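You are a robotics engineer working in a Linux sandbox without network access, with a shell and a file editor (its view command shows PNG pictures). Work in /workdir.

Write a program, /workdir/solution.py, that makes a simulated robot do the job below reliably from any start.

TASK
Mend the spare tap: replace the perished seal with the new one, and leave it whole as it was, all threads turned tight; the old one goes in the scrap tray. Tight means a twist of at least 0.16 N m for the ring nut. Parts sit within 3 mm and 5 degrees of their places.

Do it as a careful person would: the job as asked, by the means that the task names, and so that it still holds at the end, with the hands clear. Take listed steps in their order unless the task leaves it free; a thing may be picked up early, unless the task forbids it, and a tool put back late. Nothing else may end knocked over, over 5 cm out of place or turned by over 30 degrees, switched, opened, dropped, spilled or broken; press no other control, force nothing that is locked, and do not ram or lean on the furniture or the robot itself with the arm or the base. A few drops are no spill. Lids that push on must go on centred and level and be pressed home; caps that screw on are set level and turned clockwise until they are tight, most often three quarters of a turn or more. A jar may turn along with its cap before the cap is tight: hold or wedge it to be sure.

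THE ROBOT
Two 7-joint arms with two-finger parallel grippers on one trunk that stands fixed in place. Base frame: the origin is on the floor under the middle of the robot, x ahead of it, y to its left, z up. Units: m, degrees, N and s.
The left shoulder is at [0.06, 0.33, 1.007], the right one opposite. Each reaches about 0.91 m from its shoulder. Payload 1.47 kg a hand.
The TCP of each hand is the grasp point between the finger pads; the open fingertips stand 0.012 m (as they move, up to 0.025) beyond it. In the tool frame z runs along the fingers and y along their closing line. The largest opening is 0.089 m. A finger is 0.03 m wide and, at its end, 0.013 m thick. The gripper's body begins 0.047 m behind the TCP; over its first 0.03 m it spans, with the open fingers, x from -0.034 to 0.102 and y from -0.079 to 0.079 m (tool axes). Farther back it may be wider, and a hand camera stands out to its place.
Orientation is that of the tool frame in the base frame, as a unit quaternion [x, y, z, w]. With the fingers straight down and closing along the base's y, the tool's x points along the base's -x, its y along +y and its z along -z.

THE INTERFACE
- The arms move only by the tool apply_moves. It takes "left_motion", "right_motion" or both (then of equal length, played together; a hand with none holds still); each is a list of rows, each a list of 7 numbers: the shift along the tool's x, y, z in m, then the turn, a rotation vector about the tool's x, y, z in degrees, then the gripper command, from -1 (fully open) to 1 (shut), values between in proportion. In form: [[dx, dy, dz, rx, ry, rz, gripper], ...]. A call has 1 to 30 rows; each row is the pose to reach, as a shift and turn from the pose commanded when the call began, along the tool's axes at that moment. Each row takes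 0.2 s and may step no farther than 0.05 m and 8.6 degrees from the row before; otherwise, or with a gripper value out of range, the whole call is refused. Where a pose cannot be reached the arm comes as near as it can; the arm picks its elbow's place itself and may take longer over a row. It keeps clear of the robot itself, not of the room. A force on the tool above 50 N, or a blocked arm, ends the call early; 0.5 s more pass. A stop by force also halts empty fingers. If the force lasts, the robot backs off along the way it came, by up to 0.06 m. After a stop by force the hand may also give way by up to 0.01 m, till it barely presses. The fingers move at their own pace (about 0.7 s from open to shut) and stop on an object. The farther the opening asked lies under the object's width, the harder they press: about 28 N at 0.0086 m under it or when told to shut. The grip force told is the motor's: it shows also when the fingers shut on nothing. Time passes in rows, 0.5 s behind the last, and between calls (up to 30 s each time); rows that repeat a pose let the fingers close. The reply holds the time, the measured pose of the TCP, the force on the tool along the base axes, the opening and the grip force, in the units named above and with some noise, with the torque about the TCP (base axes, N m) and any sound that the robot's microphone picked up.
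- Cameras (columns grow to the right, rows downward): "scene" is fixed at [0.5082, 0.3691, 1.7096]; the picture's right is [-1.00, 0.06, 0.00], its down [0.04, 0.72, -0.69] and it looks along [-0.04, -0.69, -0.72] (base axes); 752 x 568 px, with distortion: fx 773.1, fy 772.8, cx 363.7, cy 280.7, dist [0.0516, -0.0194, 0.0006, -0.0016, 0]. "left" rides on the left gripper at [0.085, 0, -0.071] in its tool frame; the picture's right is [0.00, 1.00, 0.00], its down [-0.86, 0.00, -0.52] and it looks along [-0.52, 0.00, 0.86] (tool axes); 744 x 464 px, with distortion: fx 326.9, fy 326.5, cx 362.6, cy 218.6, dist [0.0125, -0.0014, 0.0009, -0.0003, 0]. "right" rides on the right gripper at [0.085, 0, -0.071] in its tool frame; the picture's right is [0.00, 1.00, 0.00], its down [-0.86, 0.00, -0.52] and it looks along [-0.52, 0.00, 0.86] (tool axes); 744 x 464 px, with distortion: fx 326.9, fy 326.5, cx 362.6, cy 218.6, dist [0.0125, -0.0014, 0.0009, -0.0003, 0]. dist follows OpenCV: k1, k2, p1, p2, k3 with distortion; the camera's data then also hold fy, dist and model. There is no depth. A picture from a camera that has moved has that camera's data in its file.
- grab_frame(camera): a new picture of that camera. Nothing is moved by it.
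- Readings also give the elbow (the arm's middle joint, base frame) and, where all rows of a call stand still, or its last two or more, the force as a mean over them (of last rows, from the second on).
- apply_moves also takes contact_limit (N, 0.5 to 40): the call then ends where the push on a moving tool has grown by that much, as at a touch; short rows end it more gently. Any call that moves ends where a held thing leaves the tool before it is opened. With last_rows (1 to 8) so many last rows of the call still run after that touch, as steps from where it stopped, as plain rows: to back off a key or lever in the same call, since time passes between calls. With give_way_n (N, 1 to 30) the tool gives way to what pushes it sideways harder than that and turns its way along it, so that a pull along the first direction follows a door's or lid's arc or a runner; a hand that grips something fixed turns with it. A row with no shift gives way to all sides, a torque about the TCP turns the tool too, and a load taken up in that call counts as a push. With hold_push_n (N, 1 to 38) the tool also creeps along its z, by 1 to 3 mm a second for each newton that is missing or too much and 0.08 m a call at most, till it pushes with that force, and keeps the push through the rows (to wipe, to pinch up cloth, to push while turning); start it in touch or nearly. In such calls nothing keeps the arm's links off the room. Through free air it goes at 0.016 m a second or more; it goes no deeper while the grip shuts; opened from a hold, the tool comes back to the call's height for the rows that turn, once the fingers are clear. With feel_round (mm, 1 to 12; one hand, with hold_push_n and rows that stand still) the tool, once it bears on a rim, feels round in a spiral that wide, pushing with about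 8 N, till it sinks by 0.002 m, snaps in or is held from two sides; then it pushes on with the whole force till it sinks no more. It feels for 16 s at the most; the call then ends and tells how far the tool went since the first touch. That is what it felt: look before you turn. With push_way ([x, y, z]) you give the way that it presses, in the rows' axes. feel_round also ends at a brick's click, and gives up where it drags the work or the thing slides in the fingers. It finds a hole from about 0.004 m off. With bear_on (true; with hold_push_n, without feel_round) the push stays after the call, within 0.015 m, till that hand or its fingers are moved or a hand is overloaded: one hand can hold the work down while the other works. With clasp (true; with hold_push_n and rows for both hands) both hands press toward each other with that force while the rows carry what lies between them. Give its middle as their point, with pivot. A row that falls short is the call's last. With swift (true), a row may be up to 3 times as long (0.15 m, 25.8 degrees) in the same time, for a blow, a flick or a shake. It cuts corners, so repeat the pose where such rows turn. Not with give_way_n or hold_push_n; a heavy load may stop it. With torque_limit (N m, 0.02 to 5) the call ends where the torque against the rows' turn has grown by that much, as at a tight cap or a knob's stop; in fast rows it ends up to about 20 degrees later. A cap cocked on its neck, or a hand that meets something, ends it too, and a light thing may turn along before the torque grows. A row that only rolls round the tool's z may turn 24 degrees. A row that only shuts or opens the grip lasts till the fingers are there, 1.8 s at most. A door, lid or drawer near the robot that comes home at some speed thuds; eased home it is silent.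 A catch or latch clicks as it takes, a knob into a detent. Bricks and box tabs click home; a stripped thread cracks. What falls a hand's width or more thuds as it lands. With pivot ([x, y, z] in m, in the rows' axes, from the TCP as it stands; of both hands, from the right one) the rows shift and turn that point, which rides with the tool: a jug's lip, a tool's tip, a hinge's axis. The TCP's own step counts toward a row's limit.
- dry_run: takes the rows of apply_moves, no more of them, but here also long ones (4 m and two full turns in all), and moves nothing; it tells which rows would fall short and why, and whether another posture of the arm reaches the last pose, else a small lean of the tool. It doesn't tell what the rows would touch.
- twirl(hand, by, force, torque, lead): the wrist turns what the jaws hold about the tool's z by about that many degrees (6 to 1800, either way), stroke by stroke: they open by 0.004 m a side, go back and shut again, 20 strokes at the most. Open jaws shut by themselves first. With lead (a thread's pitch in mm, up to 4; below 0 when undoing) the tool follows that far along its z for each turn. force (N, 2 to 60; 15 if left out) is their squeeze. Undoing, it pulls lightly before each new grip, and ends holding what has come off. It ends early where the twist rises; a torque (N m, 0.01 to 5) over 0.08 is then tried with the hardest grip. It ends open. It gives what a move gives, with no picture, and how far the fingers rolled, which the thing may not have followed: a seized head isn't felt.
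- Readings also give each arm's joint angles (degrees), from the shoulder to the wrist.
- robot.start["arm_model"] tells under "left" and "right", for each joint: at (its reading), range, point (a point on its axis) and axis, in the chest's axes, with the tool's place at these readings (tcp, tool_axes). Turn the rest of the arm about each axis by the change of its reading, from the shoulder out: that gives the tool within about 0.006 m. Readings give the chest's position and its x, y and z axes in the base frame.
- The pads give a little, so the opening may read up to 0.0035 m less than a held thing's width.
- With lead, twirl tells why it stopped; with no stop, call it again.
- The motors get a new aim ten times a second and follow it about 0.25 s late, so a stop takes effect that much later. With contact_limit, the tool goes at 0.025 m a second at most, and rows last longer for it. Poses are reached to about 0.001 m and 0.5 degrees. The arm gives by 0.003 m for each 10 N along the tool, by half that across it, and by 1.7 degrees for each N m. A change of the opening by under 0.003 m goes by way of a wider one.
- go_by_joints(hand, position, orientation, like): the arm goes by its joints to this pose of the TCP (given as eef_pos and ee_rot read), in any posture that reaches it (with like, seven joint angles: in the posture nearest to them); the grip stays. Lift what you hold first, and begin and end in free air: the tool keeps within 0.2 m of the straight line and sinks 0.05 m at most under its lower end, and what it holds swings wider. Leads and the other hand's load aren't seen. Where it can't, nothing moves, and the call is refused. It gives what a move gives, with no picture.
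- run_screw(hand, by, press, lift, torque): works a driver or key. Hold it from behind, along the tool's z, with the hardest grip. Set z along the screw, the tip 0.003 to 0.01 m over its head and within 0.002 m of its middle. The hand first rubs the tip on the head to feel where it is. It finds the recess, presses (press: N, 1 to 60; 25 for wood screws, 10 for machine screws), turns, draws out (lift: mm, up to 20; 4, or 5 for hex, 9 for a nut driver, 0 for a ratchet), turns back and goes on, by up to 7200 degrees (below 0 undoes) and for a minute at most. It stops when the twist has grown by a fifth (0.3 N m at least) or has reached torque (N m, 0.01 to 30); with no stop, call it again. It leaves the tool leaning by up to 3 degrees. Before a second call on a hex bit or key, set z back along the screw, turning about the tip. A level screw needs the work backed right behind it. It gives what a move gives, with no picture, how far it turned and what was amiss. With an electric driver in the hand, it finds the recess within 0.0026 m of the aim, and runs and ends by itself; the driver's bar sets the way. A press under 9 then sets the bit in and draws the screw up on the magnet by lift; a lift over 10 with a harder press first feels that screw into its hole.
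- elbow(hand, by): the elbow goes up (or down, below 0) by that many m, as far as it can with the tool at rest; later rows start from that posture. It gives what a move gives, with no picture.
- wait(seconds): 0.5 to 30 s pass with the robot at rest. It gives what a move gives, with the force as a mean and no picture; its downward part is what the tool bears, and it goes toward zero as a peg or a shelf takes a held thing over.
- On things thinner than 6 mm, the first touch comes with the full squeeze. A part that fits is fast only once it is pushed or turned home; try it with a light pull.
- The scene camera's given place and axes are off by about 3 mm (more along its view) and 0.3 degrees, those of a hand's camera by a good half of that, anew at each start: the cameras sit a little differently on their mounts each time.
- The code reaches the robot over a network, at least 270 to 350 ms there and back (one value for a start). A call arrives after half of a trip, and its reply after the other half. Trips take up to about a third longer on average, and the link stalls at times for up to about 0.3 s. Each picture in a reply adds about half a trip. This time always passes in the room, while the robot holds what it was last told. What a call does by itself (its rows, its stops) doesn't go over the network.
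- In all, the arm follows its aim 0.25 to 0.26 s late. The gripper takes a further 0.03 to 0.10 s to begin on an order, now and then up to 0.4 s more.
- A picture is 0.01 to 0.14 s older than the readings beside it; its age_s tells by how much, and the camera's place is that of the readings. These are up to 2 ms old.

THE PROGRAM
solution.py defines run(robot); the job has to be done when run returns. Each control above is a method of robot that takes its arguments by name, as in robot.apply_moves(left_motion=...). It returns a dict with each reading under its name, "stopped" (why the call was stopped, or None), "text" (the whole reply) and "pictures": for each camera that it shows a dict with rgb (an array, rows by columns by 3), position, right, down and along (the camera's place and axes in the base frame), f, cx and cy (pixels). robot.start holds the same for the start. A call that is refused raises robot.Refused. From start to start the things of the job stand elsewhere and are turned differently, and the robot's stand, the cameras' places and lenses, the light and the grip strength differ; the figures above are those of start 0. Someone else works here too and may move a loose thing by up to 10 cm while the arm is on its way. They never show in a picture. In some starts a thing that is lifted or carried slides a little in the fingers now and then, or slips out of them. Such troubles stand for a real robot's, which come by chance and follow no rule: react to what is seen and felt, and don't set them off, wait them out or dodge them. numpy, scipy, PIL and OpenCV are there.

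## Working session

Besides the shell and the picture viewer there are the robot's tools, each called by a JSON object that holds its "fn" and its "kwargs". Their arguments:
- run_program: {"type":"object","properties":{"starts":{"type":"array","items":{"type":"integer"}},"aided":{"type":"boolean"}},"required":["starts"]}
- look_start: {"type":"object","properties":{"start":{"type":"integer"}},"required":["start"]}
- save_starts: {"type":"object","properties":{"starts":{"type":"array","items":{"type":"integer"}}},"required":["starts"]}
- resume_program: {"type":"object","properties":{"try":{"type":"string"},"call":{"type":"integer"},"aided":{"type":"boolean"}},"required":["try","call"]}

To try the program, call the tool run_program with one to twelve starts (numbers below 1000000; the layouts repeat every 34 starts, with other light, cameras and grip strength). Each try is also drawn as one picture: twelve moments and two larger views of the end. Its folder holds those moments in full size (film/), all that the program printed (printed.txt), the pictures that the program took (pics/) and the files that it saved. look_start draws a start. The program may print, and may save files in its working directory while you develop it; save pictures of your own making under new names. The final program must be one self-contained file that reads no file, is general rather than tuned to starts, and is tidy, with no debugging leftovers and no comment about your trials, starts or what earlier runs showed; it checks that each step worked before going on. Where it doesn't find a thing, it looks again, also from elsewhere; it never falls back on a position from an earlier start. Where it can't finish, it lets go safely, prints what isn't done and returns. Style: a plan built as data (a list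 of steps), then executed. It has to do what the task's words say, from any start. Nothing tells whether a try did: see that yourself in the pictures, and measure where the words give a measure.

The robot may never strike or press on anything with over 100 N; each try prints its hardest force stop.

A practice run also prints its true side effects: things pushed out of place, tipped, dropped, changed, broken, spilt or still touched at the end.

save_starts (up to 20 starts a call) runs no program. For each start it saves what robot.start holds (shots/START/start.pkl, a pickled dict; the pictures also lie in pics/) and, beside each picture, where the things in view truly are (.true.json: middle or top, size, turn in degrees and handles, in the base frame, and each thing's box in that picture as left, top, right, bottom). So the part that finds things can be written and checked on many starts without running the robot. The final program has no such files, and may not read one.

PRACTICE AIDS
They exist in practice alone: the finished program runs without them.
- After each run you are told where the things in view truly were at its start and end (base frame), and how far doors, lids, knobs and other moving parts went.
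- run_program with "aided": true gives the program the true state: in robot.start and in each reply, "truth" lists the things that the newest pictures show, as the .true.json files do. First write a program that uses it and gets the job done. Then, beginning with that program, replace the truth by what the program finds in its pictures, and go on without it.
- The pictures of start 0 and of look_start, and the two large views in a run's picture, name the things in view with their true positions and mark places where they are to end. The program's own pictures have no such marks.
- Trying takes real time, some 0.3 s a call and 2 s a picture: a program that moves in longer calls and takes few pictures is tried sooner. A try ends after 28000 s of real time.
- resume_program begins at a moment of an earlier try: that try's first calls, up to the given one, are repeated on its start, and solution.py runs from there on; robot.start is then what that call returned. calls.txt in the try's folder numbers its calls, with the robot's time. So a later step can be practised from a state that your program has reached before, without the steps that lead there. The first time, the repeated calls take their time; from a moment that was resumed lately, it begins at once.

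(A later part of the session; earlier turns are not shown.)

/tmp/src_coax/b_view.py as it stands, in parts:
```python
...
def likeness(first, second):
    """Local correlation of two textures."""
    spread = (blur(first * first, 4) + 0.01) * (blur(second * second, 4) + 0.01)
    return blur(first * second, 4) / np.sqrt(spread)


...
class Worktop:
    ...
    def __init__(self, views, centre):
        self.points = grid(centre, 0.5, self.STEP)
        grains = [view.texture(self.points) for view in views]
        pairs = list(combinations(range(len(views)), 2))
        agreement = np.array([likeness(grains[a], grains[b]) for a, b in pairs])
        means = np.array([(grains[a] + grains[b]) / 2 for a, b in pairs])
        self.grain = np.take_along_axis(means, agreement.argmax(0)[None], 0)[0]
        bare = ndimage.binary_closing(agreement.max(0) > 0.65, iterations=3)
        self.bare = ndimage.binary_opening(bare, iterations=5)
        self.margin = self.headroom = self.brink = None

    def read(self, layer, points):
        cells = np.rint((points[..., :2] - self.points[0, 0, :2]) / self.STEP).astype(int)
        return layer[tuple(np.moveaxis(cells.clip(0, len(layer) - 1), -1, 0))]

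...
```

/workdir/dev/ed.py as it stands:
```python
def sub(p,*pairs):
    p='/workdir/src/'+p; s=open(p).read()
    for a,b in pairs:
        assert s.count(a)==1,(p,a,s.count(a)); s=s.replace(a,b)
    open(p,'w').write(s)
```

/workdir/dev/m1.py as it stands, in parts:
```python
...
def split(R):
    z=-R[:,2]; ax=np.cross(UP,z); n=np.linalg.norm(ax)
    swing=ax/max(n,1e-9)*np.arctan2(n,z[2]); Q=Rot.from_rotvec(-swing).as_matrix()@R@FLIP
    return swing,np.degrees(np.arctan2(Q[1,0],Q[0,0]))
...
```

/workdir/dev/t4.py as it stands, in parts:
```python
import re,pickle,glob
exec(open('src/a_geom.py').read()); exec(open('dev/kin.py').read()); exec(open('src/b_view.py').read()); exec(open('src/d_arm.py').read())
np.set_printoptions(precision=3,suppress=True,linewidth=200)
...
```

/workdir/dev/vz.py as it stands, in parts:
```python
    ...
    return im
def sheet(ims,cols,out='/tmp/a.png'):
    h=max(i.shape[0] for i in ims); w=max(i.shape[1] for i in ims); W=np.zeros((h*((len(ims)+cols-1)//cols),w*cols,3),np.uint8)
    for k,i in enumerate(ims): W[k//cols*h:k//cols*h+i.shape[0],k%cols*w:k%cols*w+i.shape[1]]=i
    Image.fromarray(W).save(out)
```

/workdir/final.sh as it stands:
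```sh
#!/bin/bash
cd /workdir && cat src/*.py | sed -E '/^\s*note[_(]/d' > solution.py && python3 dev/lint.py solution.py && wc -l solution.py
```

```bash
cd /workdir; cat src/bb_shape.py src/c_parts.py
```

```text
# ---------------------------------------------------------------- shapes and how they show in pictures

def lathe(*profile, sides=36):
    """Rows of corners of a turned body, from its profile (radius, height) in mm."""
    round_about = heading(np.linspace(0, 360, sides, endpoint=False))
    return np.array([max(radius, 0.1) * round_about + UP * height for radius, height in profile]) / 1000


def block(low, high, chamfer=0):
    """Rows of corners of a box between two corners in mm; its top may be chamfered."""
    square, half = np.array([[1, -1, 0], [1, 1, 0], [-1, 1, 0], [-1, -1, 0]]), np.subtract(high, low) / 2
    top = [(half, half[2] - chamfer), (half - chamfer, half[2])] if chamfer else [(half, half[2])]
    levels = (half / 100, -half[2]), (half, -half[2]), *top, (half / 100, half[2])
    return (np.array([square * size + UP * level for size, level in levels]) + half + low) / 1000


def pipe(radius, start, end, round_end=False):
    """Rows of corners of a round bar between two points in mm."""
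    way = np.subtract(end, start)
    dome = heading(np.array([0, 30, 60, 90]))[:, :2] if round_end else np.array([[1, 0], [0, 0]])
    rows = lathe((0, 0), (radius, 0), *(dome * radius + [0, np.linalg.norm(way)]), sides=20)
    return apply(pose(np.divide(start, 1000), Rotation.align_vectors(way, UP)[0].as_matrix()), rows)


class Shape:
    """A surface of four-cornered faces, made from bodies (colour, rows of corners)."""

    def __init__(self, *bodies):
        faces, colours, ends, pairs = [], [], [], []
        for colour, rows in bodies:
            beside, above = np.roll(rows, -1, 1), np.roll(rows, -1, 0)
            index = len(colours) + np.arange(rows[..., 0].size).reshape(rows.shape[:2])
            faces += [*np.stack([rows, beside, np.roll(beside, -1, 0), above], 2).reshape(-1, 4, 3)]
            colours += [*np.repeat(np.broadcast_to(colour, len(rows)), rows.shape[1])]
            for axis, other in enumerate((beside, above)):
                ends += [*np.stack([rows, other], 2).reshape(-1, 2, 3)]
                pairs += [*np.stack([index, np.roll(index, 1, axis)], 2).reshape(-1, 2)]
        self.faces, self.colours, ends = np.array(faces), np.array(colours), np.array(ends)
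        spans = np.cross(self.faces[:, 2] - self.faces[:, 0], self.faces[:, 3] - self.faces[:, 1])
        self.normals = unit(spans)
        counts = np.ceil(np.linalg.norm(ends[:, 1] - ends[:, 0], axis=1) / 0.0045 - 0.1).astype(int)
        shares = np.concatenate([(np.arange(count) + 0.5) / count for count in counts])[:, None]
        starts, ways = np.repeat(ends[:, 0], counts, 0), np.repeat(ends[:, 1] - ends[:, 0], counts, 0)
        self.marks, self.strokes = starts + shares * ways, ways / np.repeat(counts, counts)[:, None]
        self.pairs = np.repeat(pairs, counts, 0)
        dice, areas = np.random.default_rng(0), np.linalg.norm(spans, axis=1)
        self.spotted = dice.choice(len(areas), 300, p=areas / areas.sum())
        self.spots = np.einsum("nk,nki->ni", dice.dirichlet([1.5] * 4, 300), self.faces[self.spotted])
        self.middle = self.spots.mean(0)


def hidden(view, points, things):
    """Which points lie behind a face of the things (shape, pose)."""
    pixels = view.project(points)
    gone = np.zeros(len(points), bool)
    for shape, where in things:
        faces, normals = apply(where, shape.faces), shape.normals @ where[:3, :3].T
        corners, levels = view.project(faces), (faces[:, 0] * normals).sum(1)
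        near = ((corners.max(1) > pixels.min(0)) & (corners.min(1) < pixels.max(0))).all(1)
        near &= normals @ view.pose[:3, 3] > levels
        corners = corners[near]
        covered = points @ normals[near].T < levels[near] - 0.0006
        for start, end in zip(corners.transpose(1, 0, 2), np.roll(corners, -1, 1).transpose(1, 0, 2)):
            outward = (end - start) @ [[0, 1], [-1, 0]]
            covered &= pixels @ outward.T <= (start * outward).sum(1)
        gone |= covered.any(1)
    return gone


class Outline:
    """The edges and colours that a shape at a pose should show in one view, with other things before it."""

    def __init__(self, view, shape, where, others=None):
        self.view = view
        normals = shape.normals @ where[:3, :3].T
        sight = unit(view.pose[:3, 3] - apply(where, shape.faces.mean(1)))
        facing = (normals * sight).sum(1)
        # Bare metal is bright only where it mirrors the ceiling rather than the dark worktop.
        mirrored = np.clip((2 * facing * normals[:, 2] - sight[:, 2]) / 0.3, 0.15, 1)
        light = np.where(np.isin(shape.colours, ("chrome", "brass")), mirrored, 1) * (facing > 0)
        one, other = shape.pairs.T
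        crease = (normals[one] * normals[other]).sum(1) < 0.85
        contrast = np.maximum(abs(light[one] - light[other]), 0.5 * crease * np.minimum(light[one], light[other]))
        shown = np.flatnonzero(contrast > 0.07)
        lit = np.flatnonzero((light * (facing > 0.2))[shape.spotted] > 0.7)
        marks, spots = apply(where, shape.marks[shown]), apply(where, shape.spots[lit])
        points, count = np.r_[marks, spots], len(marks)
        seen = own = ~hidden(view, points, [(shape, where)])
        if others is not None:
            seen = own & view.shows(points) & ~hidden(view, points, others)
        along = (view.project(marks + shape.strokes[shown] @ where[:3, :3].T) - view.project(marks)) @ [1, 1j]
        weights, across = contrast[shown] * abs(along), -(along / (abs(along) + 1e-9)) ** 2
        self.whole, self.part = weights[own[:count]].sum(), weights[seen[:count]].sum()
        self.marks = marks[seen[:count]]
        self.wanted = (np.c_[across.real, across.imag] * weights[:, None])[seen[:count]]
        colours = shape.colours[shape.spotted[lit]]
        self.spots = {colour: spots[seen[count:] & (colours == colour)] for colour in set(colours[seen[count:]])}

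    def thinned(self):
        """The outline with just enough points for a wide search."""
        weights = np.linalg.norm(self.wanted, axis=1)
        kept = np.searchsorted(np.cumsum(weights), (np.arange(60) + 0.5) / 60 * weights.sum())
        self.marks, self.wanted = self.marks[kept], unit(self.wanted[kept]) * self.part / 60
        self.spots = {colour: spots[::4] for colour, spots in self.spots.items()}
        return self

    def match(self, moves, width):
        """For each movement, the length of outline that lies on edges, and the share of the colours that show."""
        def at(image, points):
            return self.view.sample(image, points @ moves[:, :3, :3].transpose(0, 2, 1) + moves[:, None, :3, 3])

        if len(self.marks) < 5:
            return np.zeros((2, len(moves)))
        edges = np.einsum("nki,ki->n", at(self.view.edges[width], self.marks), self.wanted)
        colours = sum(at(self.view.tints[colour], spots).sum(1) for colour, spots in self.spots.items())
        return np.array([edges, 0 * edges + colours * self.part / max(sum(map(len, self.spots.values())), 1)])


@dataclass
class Sighting:
    """How well a shape at a pose agrees with the pictures, each from 0 to about 1."""

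    pose: np.ndarray
    edges: float
    colour: float
    visible: float

    @property
    def merit(self):
        return (self.edges + 0.4 * self.colour) * min(1.0, 1.6 * self.visible) * min(1.0, 0.4 + 2 * self.colour)


def agreement(outlines, moves, width):
    """The agreement of edges and of colours for each movement."""
    total = sum(outline.part for outline in outlines) + 1e-9
    return np.concatenate([sum(outline.match(batch, width) for outline in outlines)
                           for batch in np.array_split(moves, len(moves) // 2000 + 1)], 1) / total


def fit(views, shape, where, spread, others, axes=np.eye(3)):
    """Settles a shape on the pictures' edges; spread is the doubt about its shifts and turns along the axes."""
    dice, spread = np.random.default_rng(0), np.array(spread, float)
    frame, matt = pose(apply(where, shape.middle), axes), "chrome" not in shape.colours
    mean, scatter, found = np.zeros(6), np.eye(6), where
    for width, rounds in (2, 3), (1, 3), (0, 7):
        outlines = [Outline(view, shape, found, others(view)) for view in views]
        undo = where @ np.linalg.inv(found)
        for _ in range(rounds):
            tries = dice.multivariate_normal(mean, scatter, 25 * np.count_nonzero(spread) ** 2 // 2 + 30)
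            edges, colour = agreement(outlines, nudges(tries * spread, frame) @ undo, width)
            merits = edges + (0.1 + 0.15 * width * matt) * colour - 0.004 * (tries ** 2).sum(1)
            best = tries[np.argsort(merits)[-len(tries) // 7:]]
            scatter = 0.1 * scatter + 0.9 * (best - mean).T @ (best - mean) / len(best)
            mean = best.mean(0)
        found = nudges(mean[None] * spread, frame)[0] @ where
    outlines = [Outline(view, shape, found, others(view)) for view in views]
    visible = max(outline.part / (outline.whole + 1e-9) for outline in outlines)
    return Sighting(found, *agreement(outlines, np.eye(4)[None], 0)[:, 0], visible)


def candidates(views, shape, starts, reach, step=0.005):
    """The likeliest distinct poses among the starts, each shifted about the level by up to reach."""
    shifts = grid(np.zeros(3), reach, step).reshape(-1, 3)
    moves = nudges(np.c_[shifts, 0 * shifts], np.eye(4))
    ranked = []
    for where in starts:
        edges, colour = agreement([Outline(view, shape, where).thinned() for view in views], moves, 2)
        merits = edges + 0.4 * colour
        ranked += [(merits[index], moves[index] @ where) for index in np.argsort(merits)[-40:]]
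    kept = []
    for _, where in sorted(ranked, key=lambda each: -each[0]):
        spots = apply(where, shape.spots[:20])
        if all(abs(spots - other).max() > 0.018 for other in kept):
            kept.append(spots)
            yield where
# ---------------------------------------------------------------- the tap and its parts

@dataclass(eq=False)
class Thing:
    """Something on the worktop. Its frame lies at the bottom of its bore, with x along its lever or tube."""

    name: str
    shape: Shape
    bulk: list              # upright columns (x, y, radius, top) that enclose it
    width: float = 0.0      # where the fingers hold it
    bite: float = 0.0       # height of the fingertips over its underside
    seat: float = 0.0       # height of its place on the tap over the worktop
    round: bool = True
    rests: list = field(default_factory=lambda: [np.eye(4)])    # the ways it can lie, the upright one first
    snaps: bool = False     # whether it is a push fit
    close_up: Shape = None  # a finer shape, if more shows of it in the fingers
    pose: np.ndarray = None
    yaw: float = 0.0        # its heading on the tap
    proud: float = 0.0      # how far over its seat it comes to rest on the post, unless it is screwed on

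    @property
    def middle(self):
        return apply(self.pose, self.shape.middle)

    @property
    def tipped(self):
        return tilt_of(self.pose) > 40

    def columns(self, where):
        """Upright columns (x, y, radius, top) in the base frame that enclose the thing at that pose."""
        if tilt_of(where) > 40:
            return np.insert(apply(where, self.shape.spots[:120]) + UP * 0.002, 2, 0.005, 1)
        bulk = np.array(self.bulk)
        tops = apply(where, bulk[:, [0, 1, 3]])
        return np.c_[tops[:, :2], bulk[:, 2], tops[:, 2] + bulk[:, 2] * np.sin(np.radians(tilt_of(where)))]


POST_TOP, SPINDLE_TOP = 0.133, 0.167
THREAD_PITCH, THREAD_LENGTH, TIGHT = 0.0015, 0.009, 0.16
TUBE_RISE, TUBE_GRIP = 17, np.array([0.055, 0, 0.030])
TRAY_HALF, TRAY_FLOOR, TRAY_RIM = (0.06, 0.045), 0.004, 0.022


def ring(colour, inner, outer, height):
    return colour, lathe((inner, 0.5), (outer, 0.5), (outer, height), (inner, height))


def tap_body():
    shape = Shape(("red", lathe((0, 3), (53.5, 3), (53.5, 13), (45, 22), (33.5, 25), (33.5, 36), (0, 36))),
                  ("chrome", lathe((0, 36), (24, 36), (24, 60), (0, 60))),
                  ("brass", lathe((0, 60), (15.5, 60), (15.5, 112), (17, 112), (17, 133), (0, 133))),
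                  ("blue", lathe((0, 133), (14.5, 133), (14.5, 143.5), (0, 143.5))),
                  ("white", block((-4.4, -4.4, 143.5), (4.4, 4.4, 168))))
    bulk = [(0, 0, 0.056, 0.03), (0, 0, 0.033, 0.04), (0, 0, 0.024, 0.06), (0, 0, 0.017, 0.143), (0, 0, 0.007, SPINDLE_TOP),
            (-0.06, 0, 0.007, 0.025), *((-0.074, y, 0.007, 0.025) for y in (0, -0.014, -0.028, -0.042))]
    return Thing("tap", shape, bulk, round=False)


def scrap_tray():
    angles = np.add.outer([0, 90, 180, 270], [0, 30, 60, 90]).ravel()
    corners = np.repeat([[1, 1, 0], [-1, 1, 0], [-1, -1, 0], [1, -1, 0]], 4, 0) * [0.0485, 0.0335, 0]
    outer, inner = corners + heading(angles) * 0.0115, corners + heading(angles) * 0.0085
    rows = [outer / 100, outer, outer + UP * TRAY_RIM, inner + UP * TRAY_RIM, inner + UP * 0.006, inner / 100 + UP * 0.004]
    rim = np.linspace(outer, np.roll(outer, 1, 0), 17).reshape(-1, 3)
    bulk = [(x, y, 0.004, TRAY_RIM) for x, y, _ in rim[np.unique(np.rint(rim / 0.005), axis=0, return_index=True)[1]]]
    return Thing("scrap tray", Shape(("yellow", np.array(rows))), bulk, round=False)


def grounded(shape, axes):
    """The pose that has a shape, so turned, touch a level floor under its middle."""
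    return pose(np.r_[-(axes @ shape.middle)[:2], -(shape.faces @ axes[2]).min()], axes)


def lying(shape, *downs):
    """Poses of a shape on the floor, with each of these directions of it pointing down."""
    return [grounded(shape, Rotation.align_vectors(-UP, down)[0].as_matrix()) for down in downs]


def plain_ring(name, colour, bite, seat, inner=18, outer=24, height=8):
    shape = Shape(ring(colour, inner, outer, height))
    return Thing(name, shape, [(0, 0, outer / 1000, height / 1000)], outer / 500, bite, seat,
                 rests=[np.eye(4), *lying(shape, (0, 1, 0))])


def handle_shape(slope, lever):
    dot = lathe((0, 25), (2.3, 25), (2.3, 26), (0, 26), sides=12)
    return Shape(("chrome", lathe((0, 0), (19, 0), (18.3, 21.5), (9, 24.3), (0, 25.3))),
                 ("chrome", apply(nudge([0.012, 0, 0, 0, -slope, 0]), lever)),
                 ("blue", dot + [0, 0.004, 0]), ("red", dot - [0, 0.004, 0]))


def make_parts():
    handle = handle_shape(7.7, block((0, -8, 17.5), (77, 8, 22.5)))
    shroud = Shape((["white"] + ["chrome"] * 3 + ["white"] * 3,
                    lathe((25.5, 0), (28, 0), (28, 25), (22, 31), (8.5, 31), (8.5, 26), (25.5, 22))))
    spout = Shape(ring("chrome", 18, 24.5, 42), ("chrome", pipe(10.5, (22, 0, 20.5), (63, 0, 23.5))),
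                  ("chrome", pipe(10.5, (59, 0, 22.7), (140.5, 0, 55.3), round_end=True)),
                  ("chrome", pipe(11, (140.5, 0, 15), (140.5, 0, 47))))
    lever = [(x, 0, 0.012, 0.033) for x in (0.025, 0.042, 0.059, 0.076)]
    tube = [(x, 0, 0.012, 0.026 + 0.3 * x) for x in np.arange(0.035, 0.145, 0.015)]
    parts = [
        Thing("handle", handle, [(0, 0, 0.019, 0.03), *lever], 0.038, 0.003, 0.153, False,
              lying(handle, (0, 0, -1), (0.13, 1, 0), (0.13, -1, 0), (-0.08, 0, 1), (0.36, 0, -1)), snaps=True,
              close_up=handle_shape(8.6, block((0, -8.3, 17.2), (77, 8.3, 22.2), chamfer=1.45))),
        Thing("shroud", shroud, [(0, 0, 0.028, 0.031)], 0.056, 0.005, 0.120,
              rests=lying(shroud, (0, 0, -1), (0, 0, 1), (0, 1, 0)), snaps=True),
        plain_ring("ring nut", "brass", 0.003, 0.1185, 18.2, 23, 14),
        plain_ring("slip ring", "white", 0.0015, 0.110),
        Thing("spout", spout, [(0, 0, 0.0245, 0.042), *tube], 0.021, 0.0, 0.068, False,
              lying(spout, (0.12, 0, -1), (0.1, 1, 0), (0.1, -1, 0), (-0.145, 0, 1))),
        plain_ring("old seal", "brown", 0.0012, 0.060),
        plain_ring("new seal", "blue", 0.0015, 0.060),
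    ]
    return {part.name: part for part in parts}


def grips(part):
    """Ways to hold an upright part: (cost, tool pose in the part's frame)."""
    if part.name == "spout":
        tube = turn([0, -TUBE_RISE, 0])[:, 0]
        for roll in 0, -12, 12, -24, 24:
            yield abs(roll) * 2e-4, pose(TUBE_GRIP, turn(tube * roll)) @ tool(UP * 0.014, 180)
        return
    ways = product(range(0, 360, 15), (0, 15, 30, 55)) if part.round else product((0, -20, 20), (0, -20, 20))
    for yaw, lean in ways:
        # The fingers' lowest corner goes where the pads cover most of the part's flank.
        side = np.copysign(0.015, lean)
        corner = -0.004 / np.tan(np.radians(2 * lean)) if lean else -side
        at_corner = tool(heading(yaw) * corner + UP * part.bite, yaw, lean)
        cost = abs(lean) * 2e-4 + (0 if part.round else abs(yaw) * 3e-5)
        yield cost, at_corner @ pose([side, 0, -fingertip(part.width)])


def pinches(part):
    """Ways to take hold of a part that has fallen over: (width, tool pose in the part's frame)."""
    if part.name == "handle":
        lever = turn([0, -8.6, 0]) @ turn([90, 0, 0])
        places = [(0.005, [x, 0, 0.018 + 0.15 * x], lever) for x in (0.042, 0.062)]
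        places += [(part.width, UP * z, turn(UP * spin)) for z in (0.006, 0.012) for spin in range(0, 180, 20)]
    elif part.name == "spout":
        places = [(0.022, [0.06, 0, 0.024], turn([0, -13, 0]) @ turn([spin, 0, 0])) for spin in range(0, 180, 10)]
    else:
        places = [(part.width, part.shape.middle * [0, 0, 0.8], turn(UP * spin)) for spin in range(0, 180, 10)]
    for (width, centre, axes), flip, pitch in product(places, (0, 180), range(0, 360, 12)):
        grip = pose(centre, axes @ turn([0, pitch, 0]) @ turn(UP * flip)) @ pose(UP * (0.008 - fingertip(width)))
        x, y, z = apply(np.linalg.inv(grip), part.shape.spots).T
        beside = (abs(x) < 0.018) & (abs(y) > width / 2 + 0.003) & (z < fingertip(width) + 0.003)
        if not beside.any() and z.min() > -0.04:
            yield width, grip
```

```bash
cd /workdir; grep -n "\.grain" src/*.py dev/*.py | head; python3 - <<'E'
exec(open('/workdir/dev/ed.py').read())
sub('b_view.py',("""        pairs = list(combinations(range(len(views)), 2))
        agreement = np.array([likeness(grains[a], grains[b]) for a, b in pairs])
        means = np.array([(grains[a] + grains[b]) / 2 for a, b in pairs])
        self.grain = np.take_along_axis(means, agreement.argmax(0)[None], 0)[0]
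        bare = ndimage.binary_closing(agreement.max(0) > 0.65, iterations=3)
""","""        agreement = np.max([likeness(*pair) for pair in combinations(grains, 2)], 0)
        bare = ndimage.binary_closing(agreement > 0.65, iterations=3)
"""))
E
./final.sh; cp solution.py /tmp/final_v1.py; mkdir -p dev/v1 && cp src/*.py dev/v1/
```

```text
src/b_view.py:152:        self.grain = np.take_along_axis(means, agreement.argmax(0)[None], 0)[0]
undefined: []
unused: ['run']
attrs stored, never read: []
longest line 128
1784 solution.py
```

{"fn": "run_program", "kwargs": {"starts": [310,315,321,326,330,337], "aided": false}}

```text
start 310: the program ran to its end; ended at 847 s after 319 calls; force stops 0; side effects: none; picture: runs/044_start310/film.png
truly, at the start (base frame, m): new seal middle [0.314, -0.041, 0.904], turned -142.0 degrees; swivel spout middle [0.44, 0.004, 1.0], turned -90.0 degrees; slip ring middle [0.44, -0.059, 1.014], turned -90.0 degrees; tap shroud middle [0.44, -0.06, 1.036], turned -90.0 degrees; tap handle middle [0.406, -0.06, 1.07], turned -90.0 degrees; perished seal middle [0.44, -0.06, 0.964], turned -90.0 degrees; scrap top [0.455, -0.219, 0.904], turned -113.0 degrees; kettle lid middle [0.791, -0.086, 1.115], turned to -0.0 degrees (shut 0.0, open 82.0); kitchen scale tare button middle [0.694, 0.135, 0.919], slid to -0.0 (shut 0.0, open 0.002); kettle switch middle [0.693, -0.138, 0.938], turned to 0.0 degrees (shut 0.0, open 14.0); scrap tray middle [0.455, -0.219, 0.911], turned -113.0 degrees; kettle middle [0.79, -0.114, 1.014], turned -90.0 degrees
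truly, at the end (base frame, m): new seal middle [0.44, -0.06, 0.964], turned -66.0 degrees; swivel spout middle [0.44, 0.004, 1.0], turned -89.0 degrees; slip ring middle [0.44, -0.06, 1.014], turned -104.0 degrees; tap shroud middle [0.44, -0.06, 1.036], turned -91.0 degrees; tap handle middle [0.406, -0.06, 1.07], turned -90.0 degrees; perished seal middle [0.454, -0.218, 0.908], turned -43.0 degrees; scrap top [0.455, -0.219, 0.904], turned -113.0 degrees; scrap tray middle [0.455, -0.219, 0.911], turned -113.0 degrees
truly, parts that move: kettle lid turns from 0 (shut) to 82 (open) degrees: -0 at the start, -0 to -0 on the way, -0 at the end; kitchen scale tare button slides from 0 (shut) to 2 (open) mm: -0 at the start, -0 to -0 on the way, -0 at the end; kettle switch turns from 0 (shut) to 14 (open) degrees: 0 at the start, 0 to 0 on the way, 0 at the end
The tap is mended.

start 315: the program ran to its end; ended at 819 s after 312 calls; force stops 0; side effects: none; picture: runs/044_start315/film.png
truly, at the start (base frame, m): new seal middle [0.44, -0.263, 0.904], turned 137.0 degrees; swivel spout middle [0.54, -0.096, 1.0], turned -90.0 degrees; slip ring middle [0.54, -0.159, 1.014], turned -90.0 degrees; tap shroud middle [0.54, -0.16, 1.036], turned -90.0 degrees; tap handle middle [0.506, -0.16, 1.07], turned -90.0 degrees; perished seal middle [0.54, -0.16, 0.964], turned -90.0 degrees; scrap top [0.567, -0.345, 0.904], turned -65.0 degrees
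truly, at the end (base frame, m): new seal middle [0.539, -0.16, 0.964], turned 132.0 degrees; swivel spout middle [0.537, -0.097, 1.0], turned -88.0 degrees; slip ring middle [0.54, -0.16, 1.014], turned 151.0 degrees; tap shroud middle [0.54, -0.16, 1.036], turned 60.0 degrees; tap handle middle [0.506, -0.16, 1.07], turned -90.0 degrees; perished seal middle [0.565, -0.347, 0.908], turned -28.0 degrees; scrap top [0.568, -0.345, 0.904], turned -65.0 degrees; scrap tray middle [0.568, -0.345, 0.911], turned -65.0 degrees
truly, parts that move: kettle switch turns from 0 (shut) to 14 (open) degrees: 0 at the start, 0 to 0 on the way, 0 at the end; kettle lid turns from 0 (shut) to 82 (open) degrees: -0 at the start, -0 to -0 on the way, -0 at the end; kitchen scale tare button slides from 0 (shut) to 2 (open) mm: -0 at the start, -0 to -0 on the way, -0 at the end; middle cupboard drawer slides from 0 (shut) to 473 (open) mm: 0 at the start, 0 to 0 on the way, 0 at the end; right pan cupboard door turns from 0 (shut) to 108 (open) degrees: 0 at the start, 0 to 0 on the way, 0 at the end; left pan cupboard door turns from 0 (shut) to 108 (open) degrees: 0 at the start, 0 to 0 on the way, 0 at the end
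The tap is mended.

start 321: the program ran to its end; ended at 846 s after 325 calls; force stops 0; side effects: none; picture: runs/044_start321/film.png
truly, at the start (base frame, m): new seal middle [0.369, -0.263, 0.904], turned 78.0 degrees; swivel spout middle [0.49, -0.046, 1.0], turned -90.0 degrees; slip ring middle [0.49, -0.109, 1.014], turned -90.0 degrees; tap shroud middle [0.49, -0.11, 1.036], turned -90.0 degrees; tap handle middle [0.456, -0.11, 1.07], turned -90.0 degrees; perished seal middle [0.49, -0.11, 0.964], turned -90.0 degrees; scrap top [0.501, -0.257, 0.904], turned -159.0 degrees; scrap tray middle [0.501, -0.257, 0.911], turned -159.0 degrees; kitchen scale tare button middle [0.744, 0.085, 0.919], slid to -0.0 (shut 0.0, open 0.002); kettle lid middle [0.841, -0.136, 1.115], turned to -0.0 degrees (shut 0.0, open 82.0)
truly, at the end (base frame, m): new seal middle [0.49, -0.109, 0.964], turned 91.0 degrees; swivel spout middle [0.489, -0.046, 1.0], turned -89.0 degrees; slip ring middle [0.49, -0.11, 1.014], turned 167.0 degrees; tap shroud middle [0.49, -0.11, 1.036], turned -90.0 degrees; tap handle middle [0.456, -0.11, 1.07], turned -90.0 degrees; perished seal middle [0.501, -0.254, 0.908], turned -150.0 degrees; scrap top [0.501, -0.258, 0.904], turned -159.0 degrees; scrap tray middle [0.501, -0.258, 0.911], turned -159.0 degrees
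truly, parts that move: kitchen scale tare button slides from 0 (shut) to 2 (open) mm: -0 at the start, -0 to -0 on the way, -0 at the end; kettle lid turns from 0 (shut) to 82 (open) degrees: -0 at the start, -0 to -0 on the way, -0 at the end; kettle switch turns from 0 (shut) to 14 (open) degrees: 0 at the start, 0 to 0 on the way, 0 at the end; middle cupboard drawer slides from 0 (shut) to 473 (open) mm: 0 at the start, 0 to 0 on the way, 0 at the end
Setback (put the slip ring back): the fingers missed the slip ring
The tap is mended.

start 326: the program ran to its end; ended at 797 s after 320 calls; force stops 0; side effects: none; picture: runs/044_start326/film.png
truly, at the start (base frame, m): new seal middle [0.616, -0.111, 0.904], turned -18.0 degrees; swivel spout middle [0.54, 0.004, 1.0], turned -90.0 degrees; slip ring middle [0.54, -0.059, 1.014], turned -90.0 degrees; tap shroud middle [0.54, -0.06, 1.036], turned -90.0 degrees; tap handle middle [0.506, -0.06, 1.07], turned -90.0 degrees; perished seal middle [0.54, -0.06, 0.964], turned -90.0 degrees; scrap top [0.568, -0.234, 0.904], turned -87.0 degrees
truly, at the end (base frame, m): new seal middle [0.539, -0.06, 0.964], turned -21.0 degrees; swivel spout middle [0.539, 0.004, 1.0], turned -90.0 degrees; slip ring middle [0.539, -0.06, 1.014], turned -30.0 degrees; tap shroud middle [0.54, -0.06, 1.036], turned -165.0 degrees; tap handle middle [0.506, -0.06, 1.07], turned -90.0 degrees; perished seal middle [0.565, -0.234, 0.908], turned -75.0 degrees; scrap top [0.568, -0.235, 0.904], turned -87.0 degrees; scrap tray middle [0.568, -0.235, 0.911], turned -87.0 degrees
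truly, parts that move: kettle switch turns from 0 (shut) to 14 (open) degrees: 0 at the start, 0 to 0 on the way, 0 at the end; kitchen scale tare button slides from 0 (shut) to 2 (open) mm: -0 at the start, -0 to -0 on the way, -0 at the end; right pan cupboard door turns from 0 (shut) to 108 (open) degrees: 0 at the start, 0 to 0 on the way, 0 at the end; middle cupboard drawer slides from 0 (shut) to 473 (open) mm: 0 at the start, 0 to 0 on the way, 0 at the end
The tap is mended.

start 330: the program ran to its end; ended at 927 s after 354 calls; force stops 0; side effects: none; picture: runs/044_start330/film.png
truly, at the start (base frame, m): new seal middle [0.581, 0.156, 0.904], turned 8.0 degrees; swivel spout middle [0.485, 0.349, 1.0], turned -45.0 degrees; slip ring middle [0.53, 0.305, 1.014], turned -45.0 degrees; tap shroud middle [0.53, 0.304, 1.036], turned -45.0 degrees; tap handle middle [0.506, 0.28, 1.07], turned -45.0 degrees; perished seal middle [0.53, 0.304, 0.964], turned -45.0 degrees; scrap top [0.704, 0.201, 0.904], turned -27.0 degrees
truly, at the end (base frame, m): new seal middle [0.53, 0.304, 0.964], turned 93.0 degrees; swivel spout middle [0.486, 0.35, 1.0], turned -47.0 degrees; slip ring middle [0.53, 0.304, 1.014], turned -67.0 degrees; tap shroud middle [0.53, 0.304, 1.036], turned -26.0 degrees; tap handle middle [0.506, 0.28, 1.07], turned -45.0 degrees; perished seal middle [0.704, 0.2, 0.908], turned -121.0 degrees; scrap top [0.704, 0.202, 0.904], turned -27.0 degrees
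truly, parts that move: kettle lid turns from 0 (shut) to 82 (open) degrees: -0 at the start, -0 to -0 on the way, -0 at the end; kettle switch turns from 0 (shut) to 14 (open) degrees: 0 at the start, 0 to 0 on the way, 0 at the end; kitchen scale tare button slides from 0 (shut) to 2 (open) mm: -0 at the start, -0 to -0 on the way, -0 at the end; left pan cupboard door turns from 0 (shut) to 108 (open) degrees: 0 at the start, 0 to 0 on the way, 0 at the end; middle cupboard drawer slides from 0 (shut) to 473 (open) mm: 0 at the start, 0 to 0 on the way, 0 at the end; right pan cupboard door turns from 0 (shut) to 108 (open) degrees: 0 at the start, 0 to 0 on the way, 0 at the end
Setback (fit the new seal): the new seal is not seen down on its seat
The tap is mended.

start 337: the program ran to its end; ended at 828 s after 321 calls; force stops 0; side effects: none; picture: runs/044_start337/film.png
truly, at the start (base frame, m): new seal middle [0.578, -0.184, 0.904], turned -167.0 degrees; swivel spout middle [0.44, -0.096, 1.0], turned -90.0 degrees; slip ring middle [0.44, -0.159, 1.014], turned -90.0 degrees; tap shroud middle [0.44, -0.16, 1.036], turned -90.0 degrees; tap handle middle [0.406, -0.16, 1.07], turned -90.0 degrees; perished seal middle [0.44, -0.16, 0.964], turned -90.0 degrees; scrap top [0.503, -0.31, 0.904], turned -67.0 degrees; scrap tray middle [0.503, -0.31, 0.911], turned -67.0 degrees
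truly, at the end (base frame, m): new seal middle [0.44, -0.16, 0.964], turned 157.0 degrees; swivel spout middle [0.438, -0.096, 1.0], turned -89.0 degrees; slip ring middle [0.44, -0.16, 1.014], turned 32.0 degrees; tap shroud middle [0.44, -0.16, 1.036], turned -46.0 degrees; tap handle middle [0.406, -0.16, 1.07], turned -89.0 degrees; perished seal middle [0.5, -0.312, 0.908], turned 2.0 degrees; scrap top [0.504, -0.31, 0.904], turned -67.0 degrees; scrap tray middle [0.504, -0.31, 0.911], turned -67.0 degrees; kettle switch middle [0.693, -0.238, 0.938], turned to 0.0 degrees (shut 0.0, open 14.0)
truly, parts that move: kettle switch turns from 0 (shut) to 14 (open) degrees: 0 at the start, 0 to 0 on the way, 0 at the end; kitchen scale tare button slides from 0 (shut) to 2 (open) mm: -0 at the start, -0 to -0 on the way, -0 at the end; middle cupboard drawer slides from 0 (shut) to 473 (open) mm: 0 at the start, 0 to 0 on the way, 0 at the end; right pan cupboard door turns from 0 (shut) to 108 (open) degrees: 0 at the start, 0 to 0 on the way, 0 at the end
The tap is mended.
```

```bash
cd /workdir; cat dev/sum.sh; ls runs/044_start330 runs/044_start330/pics | head -80 | tr '\n' ' '; echo; head -c 1200 runs/044_start330/calls.txt; echo; cat runs/044_start330/printed.txt
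```

```text
#!/bin/bash
# per run: setbacks, jams, feel_rounds, worst sightings
for r in "$@"; do echo -n "$r: "; L=/workdir/runs/$r/log.txt
echo "touch $(grep -c touches $L) FR $(grep -c ' hfp ' $L) maxF $(grep -oE 'F \[[^]]*\]' $L | tr -d 'F[]' | awk '{f=sqrt($1*$1+$2*$2+$3*$3); if(f>m)m=f}END{printf "%.0f",m}') T $(awk '/STEP turn the ring/{f=1} /STEP see that the spout/{f=0} f' $L | grep -oE ' T -?[0-9.]+' | awk '{if($2>m)m=$2}END{print m}') off $(grep 'heading off' $L | awk '{printf "%.1f ",$3}') $(grep -oE 'heard: [a-z]+' $L | sort | uniq -c | awk '{printf "%s:%s ",$3,$1}')"; done
runs/044_start330: calls.txt film film.png pics printed.txt solution.py  runs/044_start330/pics: 000_left.json 000_left.png 000_right.json 000_right.png 000_scene.json 000_scene.png 006_left.json 006_left.png 008_left.json 008_left.png 011_left.json 011_left.png 014_left.json 014_left.png 018_left.json 018_left.png 021_left.json 021_left.png 025_left.json 025_left.png 032_left.json 032_left.png 040_left.json 040_left.png 042_left.json 042_left.png 049_left.json 049_left.png 063_left.json 063_left.png 066_left.json 066_left.png 124_left.json 124_left.png 133_left.json 133_left.png 136_left.json 136_left.png 143_left.json 143_left.png 150_left.json 150_left.png 152_left.json 152_left.png 160_left.json 160_left.png 167_left.json 167_left.png 170_left.json 170_left.png 178_left.json 178_left.png 181_left.json 181_left.png 187_left.json 187_left.png 189_left.json 189_left.png 196_left.json 196_left.png 198_left.json 198_left.png 206_left.json 206_left.png 208_left.json 208_left.png 211_left.json 211_left.png 215_left.json 215_left.png 218_left.json 
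1 6.5 s apply_moves
2 10.4 s go_by_joints
3 13.1 s apply_moves
4 13.4 s grab_frame
5 16.1 s apply_moves
6 16.4 s grab_frame
7 18.9 s apply_moves
8 19.3 s grab_frame
9 24.4 s apply_moves
10 24.8 s grab_frame
11 30.2 s apply_moves
12 32.0 s apply_moves
13 32.3 s grab_frame
14 35.9 s apply_moves
15 36.2 s grab_frame
16 71.3 s apply_moves
17 76.2 s apply_moves
18 76.5 s grab_frame
19 78.7 s apply_moves
20 81.9 s apply_moves
21 83.8 s apply_moves
22 86.7 s apply_moves
23 87.0 s grab_frame
24 95.8 s apply_moves
25 97.3 s apply_moves
26 99.5 s apply_moves
27 100.7 s apply_moves
28 102.7 s apply_moves
29 103.0 s grab_frame
30 106.9 s apply_moves
31 107.2 s grab_frame
32 109.4 s apply_moves
33 113.2 s apply_moves
34 115.0 s apply_moves
35 120.0 s apply_moves
36 120.3 s grab_frame
37 125.7 s go_by_joints
38 127.3 s go_by_joints
39 131.0 s apply_moves
40 132.9 s go_by_joints
41 134.2 s go_by_joints
42 137.9 s apply_moves
43 139.5 s apply_moves
44 141.7 s apply_moves
45 142.9 s apply_moves
46 145.0 s apply_moves
47 145.3 s grab_frame
48 151.7 s apply_moves
49 152.0 s grab_frame
50 154.3 s apply_moves
51 158.3 s apply_moves
52 160.2 s apply_moves
53 161.7 s apply_moves
54 162.9 s apply_moves
55
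Setback (fit the new seal): the new seal is not seen down on its seat
The tap is mended.
```

View /workdir/runs/044_start330/film.png

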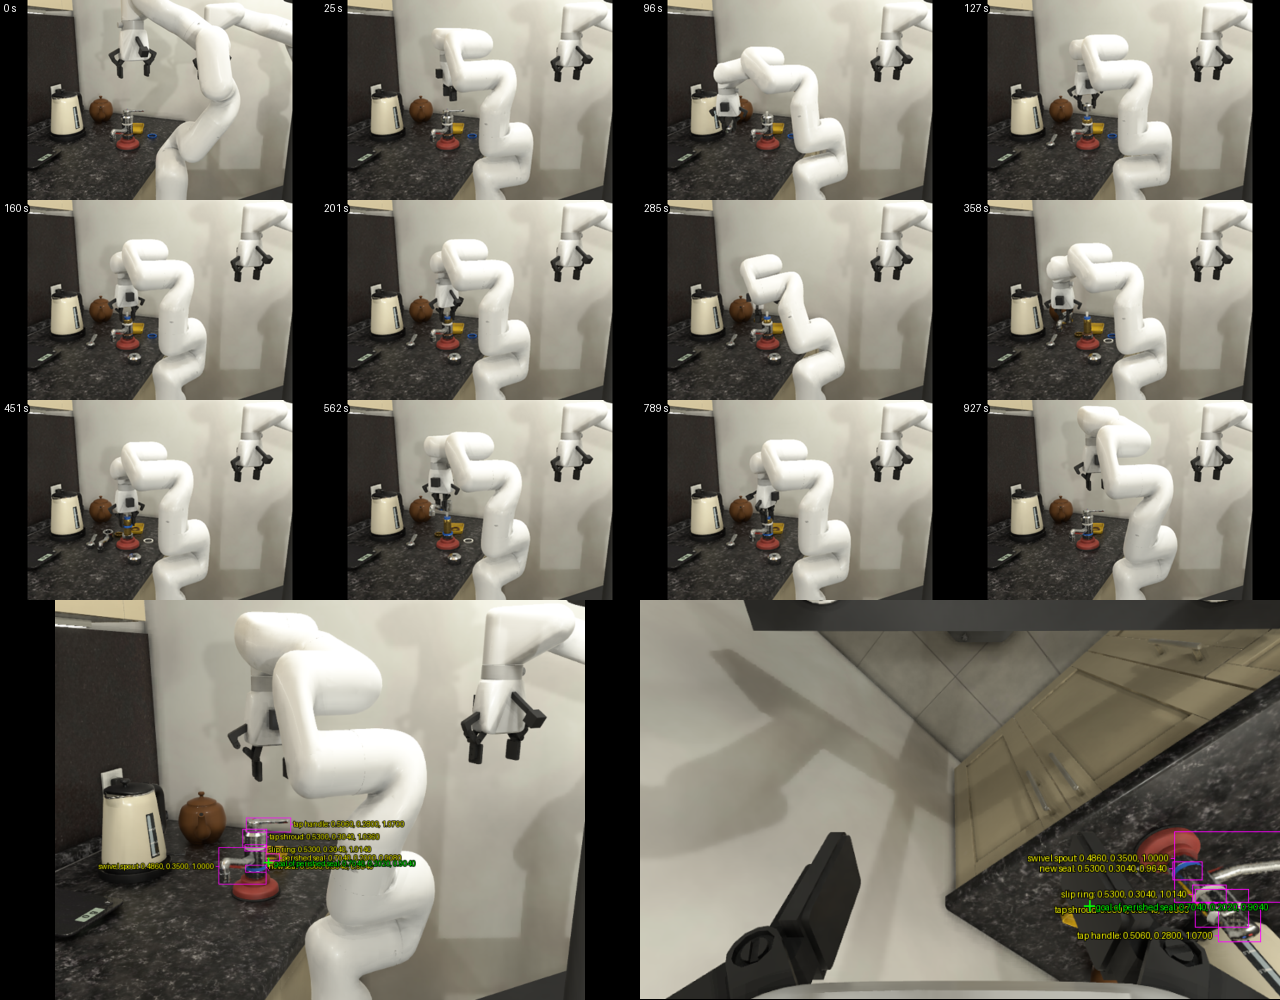

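```bash
cd /workdir; awk '$2>420 && $2<560' runs/044_start330/calls.txt | tr '\n' ';'; echo; ls runs/044_start330/pics/*.png | xargs -n1 basename | tr '\n' ' '; echo; ls runs/044_start321/pics/*.png | xargs -n1 basename | tr '\n' ' '; echo;  awk '$4=="grab_frame"{printf "%s@%s ",$1,$2}' runs/044_start321/calls.txt; cat runs/044_start330/pics/206_left.json | head -c 600
```

```text
156 420.1 s apply_moves;157 421.3 s apply_moves;158 424.9 s apply_moves;159 426.7 s apply_moves;160 429.1 s apply_moves;161 429.4 s grab_frame;162 435.0 s apply_moves;163 435.4 s grab_frame;164 438.3 s apply_moves;165 444.1 s apply_moves;166 450.8 s apply_moves;167 452.4 s apply_moves;168 453.7 s apply_moves;169 455.7 s apply_moves;170 456.0 s grab_frame;171 460.6 s apply_moves;172 460.9 s grab_frame;173 466.6 s apply_moves;174 469.3 s apply_moves;175 469.6 s grab_frame;176 475.8 s apply_moves;177 477.2 s apply_moves;178 477.5 s grab_frame;179 485.1 s apply_moves;180 487.1 s apply_moves;181 487.4 s grab_frame;182 489.5 s apply_moves;183 490.9 s apply_moves;184 494.5 s apply_moves;185 496.5 s apply_moves;186 500.1 s apply_moves;187 504.5 s apply_moves;188 504.8 s grab_frame;189 510.2 s apply_moves;190 510.5 s grab_frame;191 513.0 s apply_moves;192 518.7 s apply_moves;193 527.8 s apply_moves;194 531.8 s apply_moves;195 533.0 s apply_moves;196 535.2 s apply_moves;197 535.6 s grab_frame;198 537.5 s apply_moves;199 541.0 s apply_moves;200 541.4 s grab_frame;201 543.6 s apply_moves;202 544.8 s apply_moves;203 548.5 s apply_moves;204 549.9 s apply_moves;205 552.5 s apply_moves;206 552.9 s grab_frame;207 559.1 s apply_moves;208 559.4 s grab_frame;
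000_left.png 000_right.png 000_scene.png 006_left.png 008_left.png 011_left.png 014_left.png 018_left.png 021_left.png 025_left.png 032_left.png 040_left.png 042_left.png 049_left.png 063_left.png 066_left.png 124_left.png 133_left.png 136_left.png 143_left.png 150_left.png 152_left.png 160_left.png 167_left.png 170_left.png 178_left.png 181_left.png 187_left.png 189_left.png 196_left.png 198_left.png 206_left.png 208_left.png 211_left.png 215_left.png 218_left.png 226_left.png 228_left.png 236_left.png 239_left.png 245_left.png 247_left.png 255_left.png 257_left.png 265_left.png 267_left.png 275_left.png 277_left.png 283_left.png 285_left.png 291_left.png 293_left.png 344_left.png 346_left.png 348_left.png 352_left.png 358_left.png 361_left.png 368_left.png 376_left.png 382_left.png 385_left.png 394_left.png 396_left.png 398_left.png 400_left.png 401_left.png 
000_left.png 000_right.png 000_scene.png 006_right.png 008_right.png 011_right.png 014_right.png 018_right.png 021_right.png 024_right.png 030_right.png 038_right.png 041_right.png 048_right.png 056_right.png 058_right.png 118_right.png 126_right.png 128_right.png 135_right.png 142_right.png 146_right.png 154_right.png 160_right.png 164_right.png 172_right.png 174_right.png 180_right.png 185_right.png 191_right.png 194_right.png 200_right.png 202_right.png 209_right.png 211_right.png 218_right.png 221_right.png 229_right.png 231_right.png 233_right.png 236_right.png 242_right.png 244_right.png 251_right.png 253_right.png 259_right.png 262_right.png 267_right.png 269_right.png 321_right.png 323_right.png 325_right.png 327_right.png 333_right.png 336_right.png 343_right.png 345_right.png 351_right.png 353_right.png 363_right.png 366_right.png 368_right.png 370_right.png 371_right.png 
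4@13.8 6@16.8 8@19.7 10@25.1 13@32.7 15@36.5 17@68.8 22@79.5 28@96.2 30@100.4 35@113.7 41@128.8 43@133.6 92@251.0 99@271.2 101@277.0 107@291.7 113@308.2 116@317.2 123@335.2 129@351.0 132@357.9 139@377.2 141@383.6 147@393.6 151@402.5 157@414.3 159@421.4 165@437.5 167@441.2 173@452.3 175@458.2 181@478.5 184@487.6 191@500.6 193@505.6 195@508.5 197@523.1 203@534.8 205@542.7 211@558.0 213@562.9 219@574.3 221@582.3 226@594.6 228@597.2 276@727.2 278@732.2 280@739.0 282@744.7 288@756.4 290@763.4 297@779.9 299@784.1 305@796.2 307@802.7 316@819.7 319@829.6 321@835.2 323@840.8 324@841.7 {"position": [0.6145, 0.3042, 1.171], "right": [-0.0022, -1.0, -0.0017], "down": [-0.8565, 0.001, 0.5161], "along": [-0.5161, 0.0026, -0.8565], "f": 326.9, "cx": 362.6, "cy": 218.6, "fy": 326.5, "dist": [0.0125, -0.0014, 0.0009, -0.0003, 0], "model": "radial", "age_s": 0.022}
```

```bash
cd /workdir; cat > dev/pic.py <<'E'
import sys,glob,cv2,numpy as np
run=sys.argv[1]; a,b=int(sys.argv[2]),int(sys.argv[3]); cols=int(sys.argv[4]) if len(sys.argv)>4 else 3
calls=[l.split() for l in open(f'/workdir/runs/{run}/calls.txt') if 'grab_frame' in l]
pics=[p for p in sorted(glob.glob(f'/workdir/runs/{run}/pics/*.png')) if '/000_' not in p]
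ims=[]
for c,p in zip(calls,pics):
    if a<=int(c[0])<=b:
        im=cv2.imread(p); im=cv2.resize(im,None,fx=1800/cols/im.shape[1],fy=1800/cols/im.shape[1],interpolation=cv2.INTER_AREA)
        cv2.putText(im,f'{c[0]} {c[1]}s',(5,20),0,0.7,(0,255,0),2); ims.append(im)
while len(ims)%cols: ims.append(0*ims[0])
cv2.imwrite('/tmp/a.png',np.vstack([np.hstack(ims[i:i+cols]) for i in range(0,len(ims),cols)]))
E
python3 dev/pic.py 044_start330 161 197; cp /tmp/a.png /tmp/b.png; python3 dev/pic.py 044_start321 191 205
```

```text
(no output)
```

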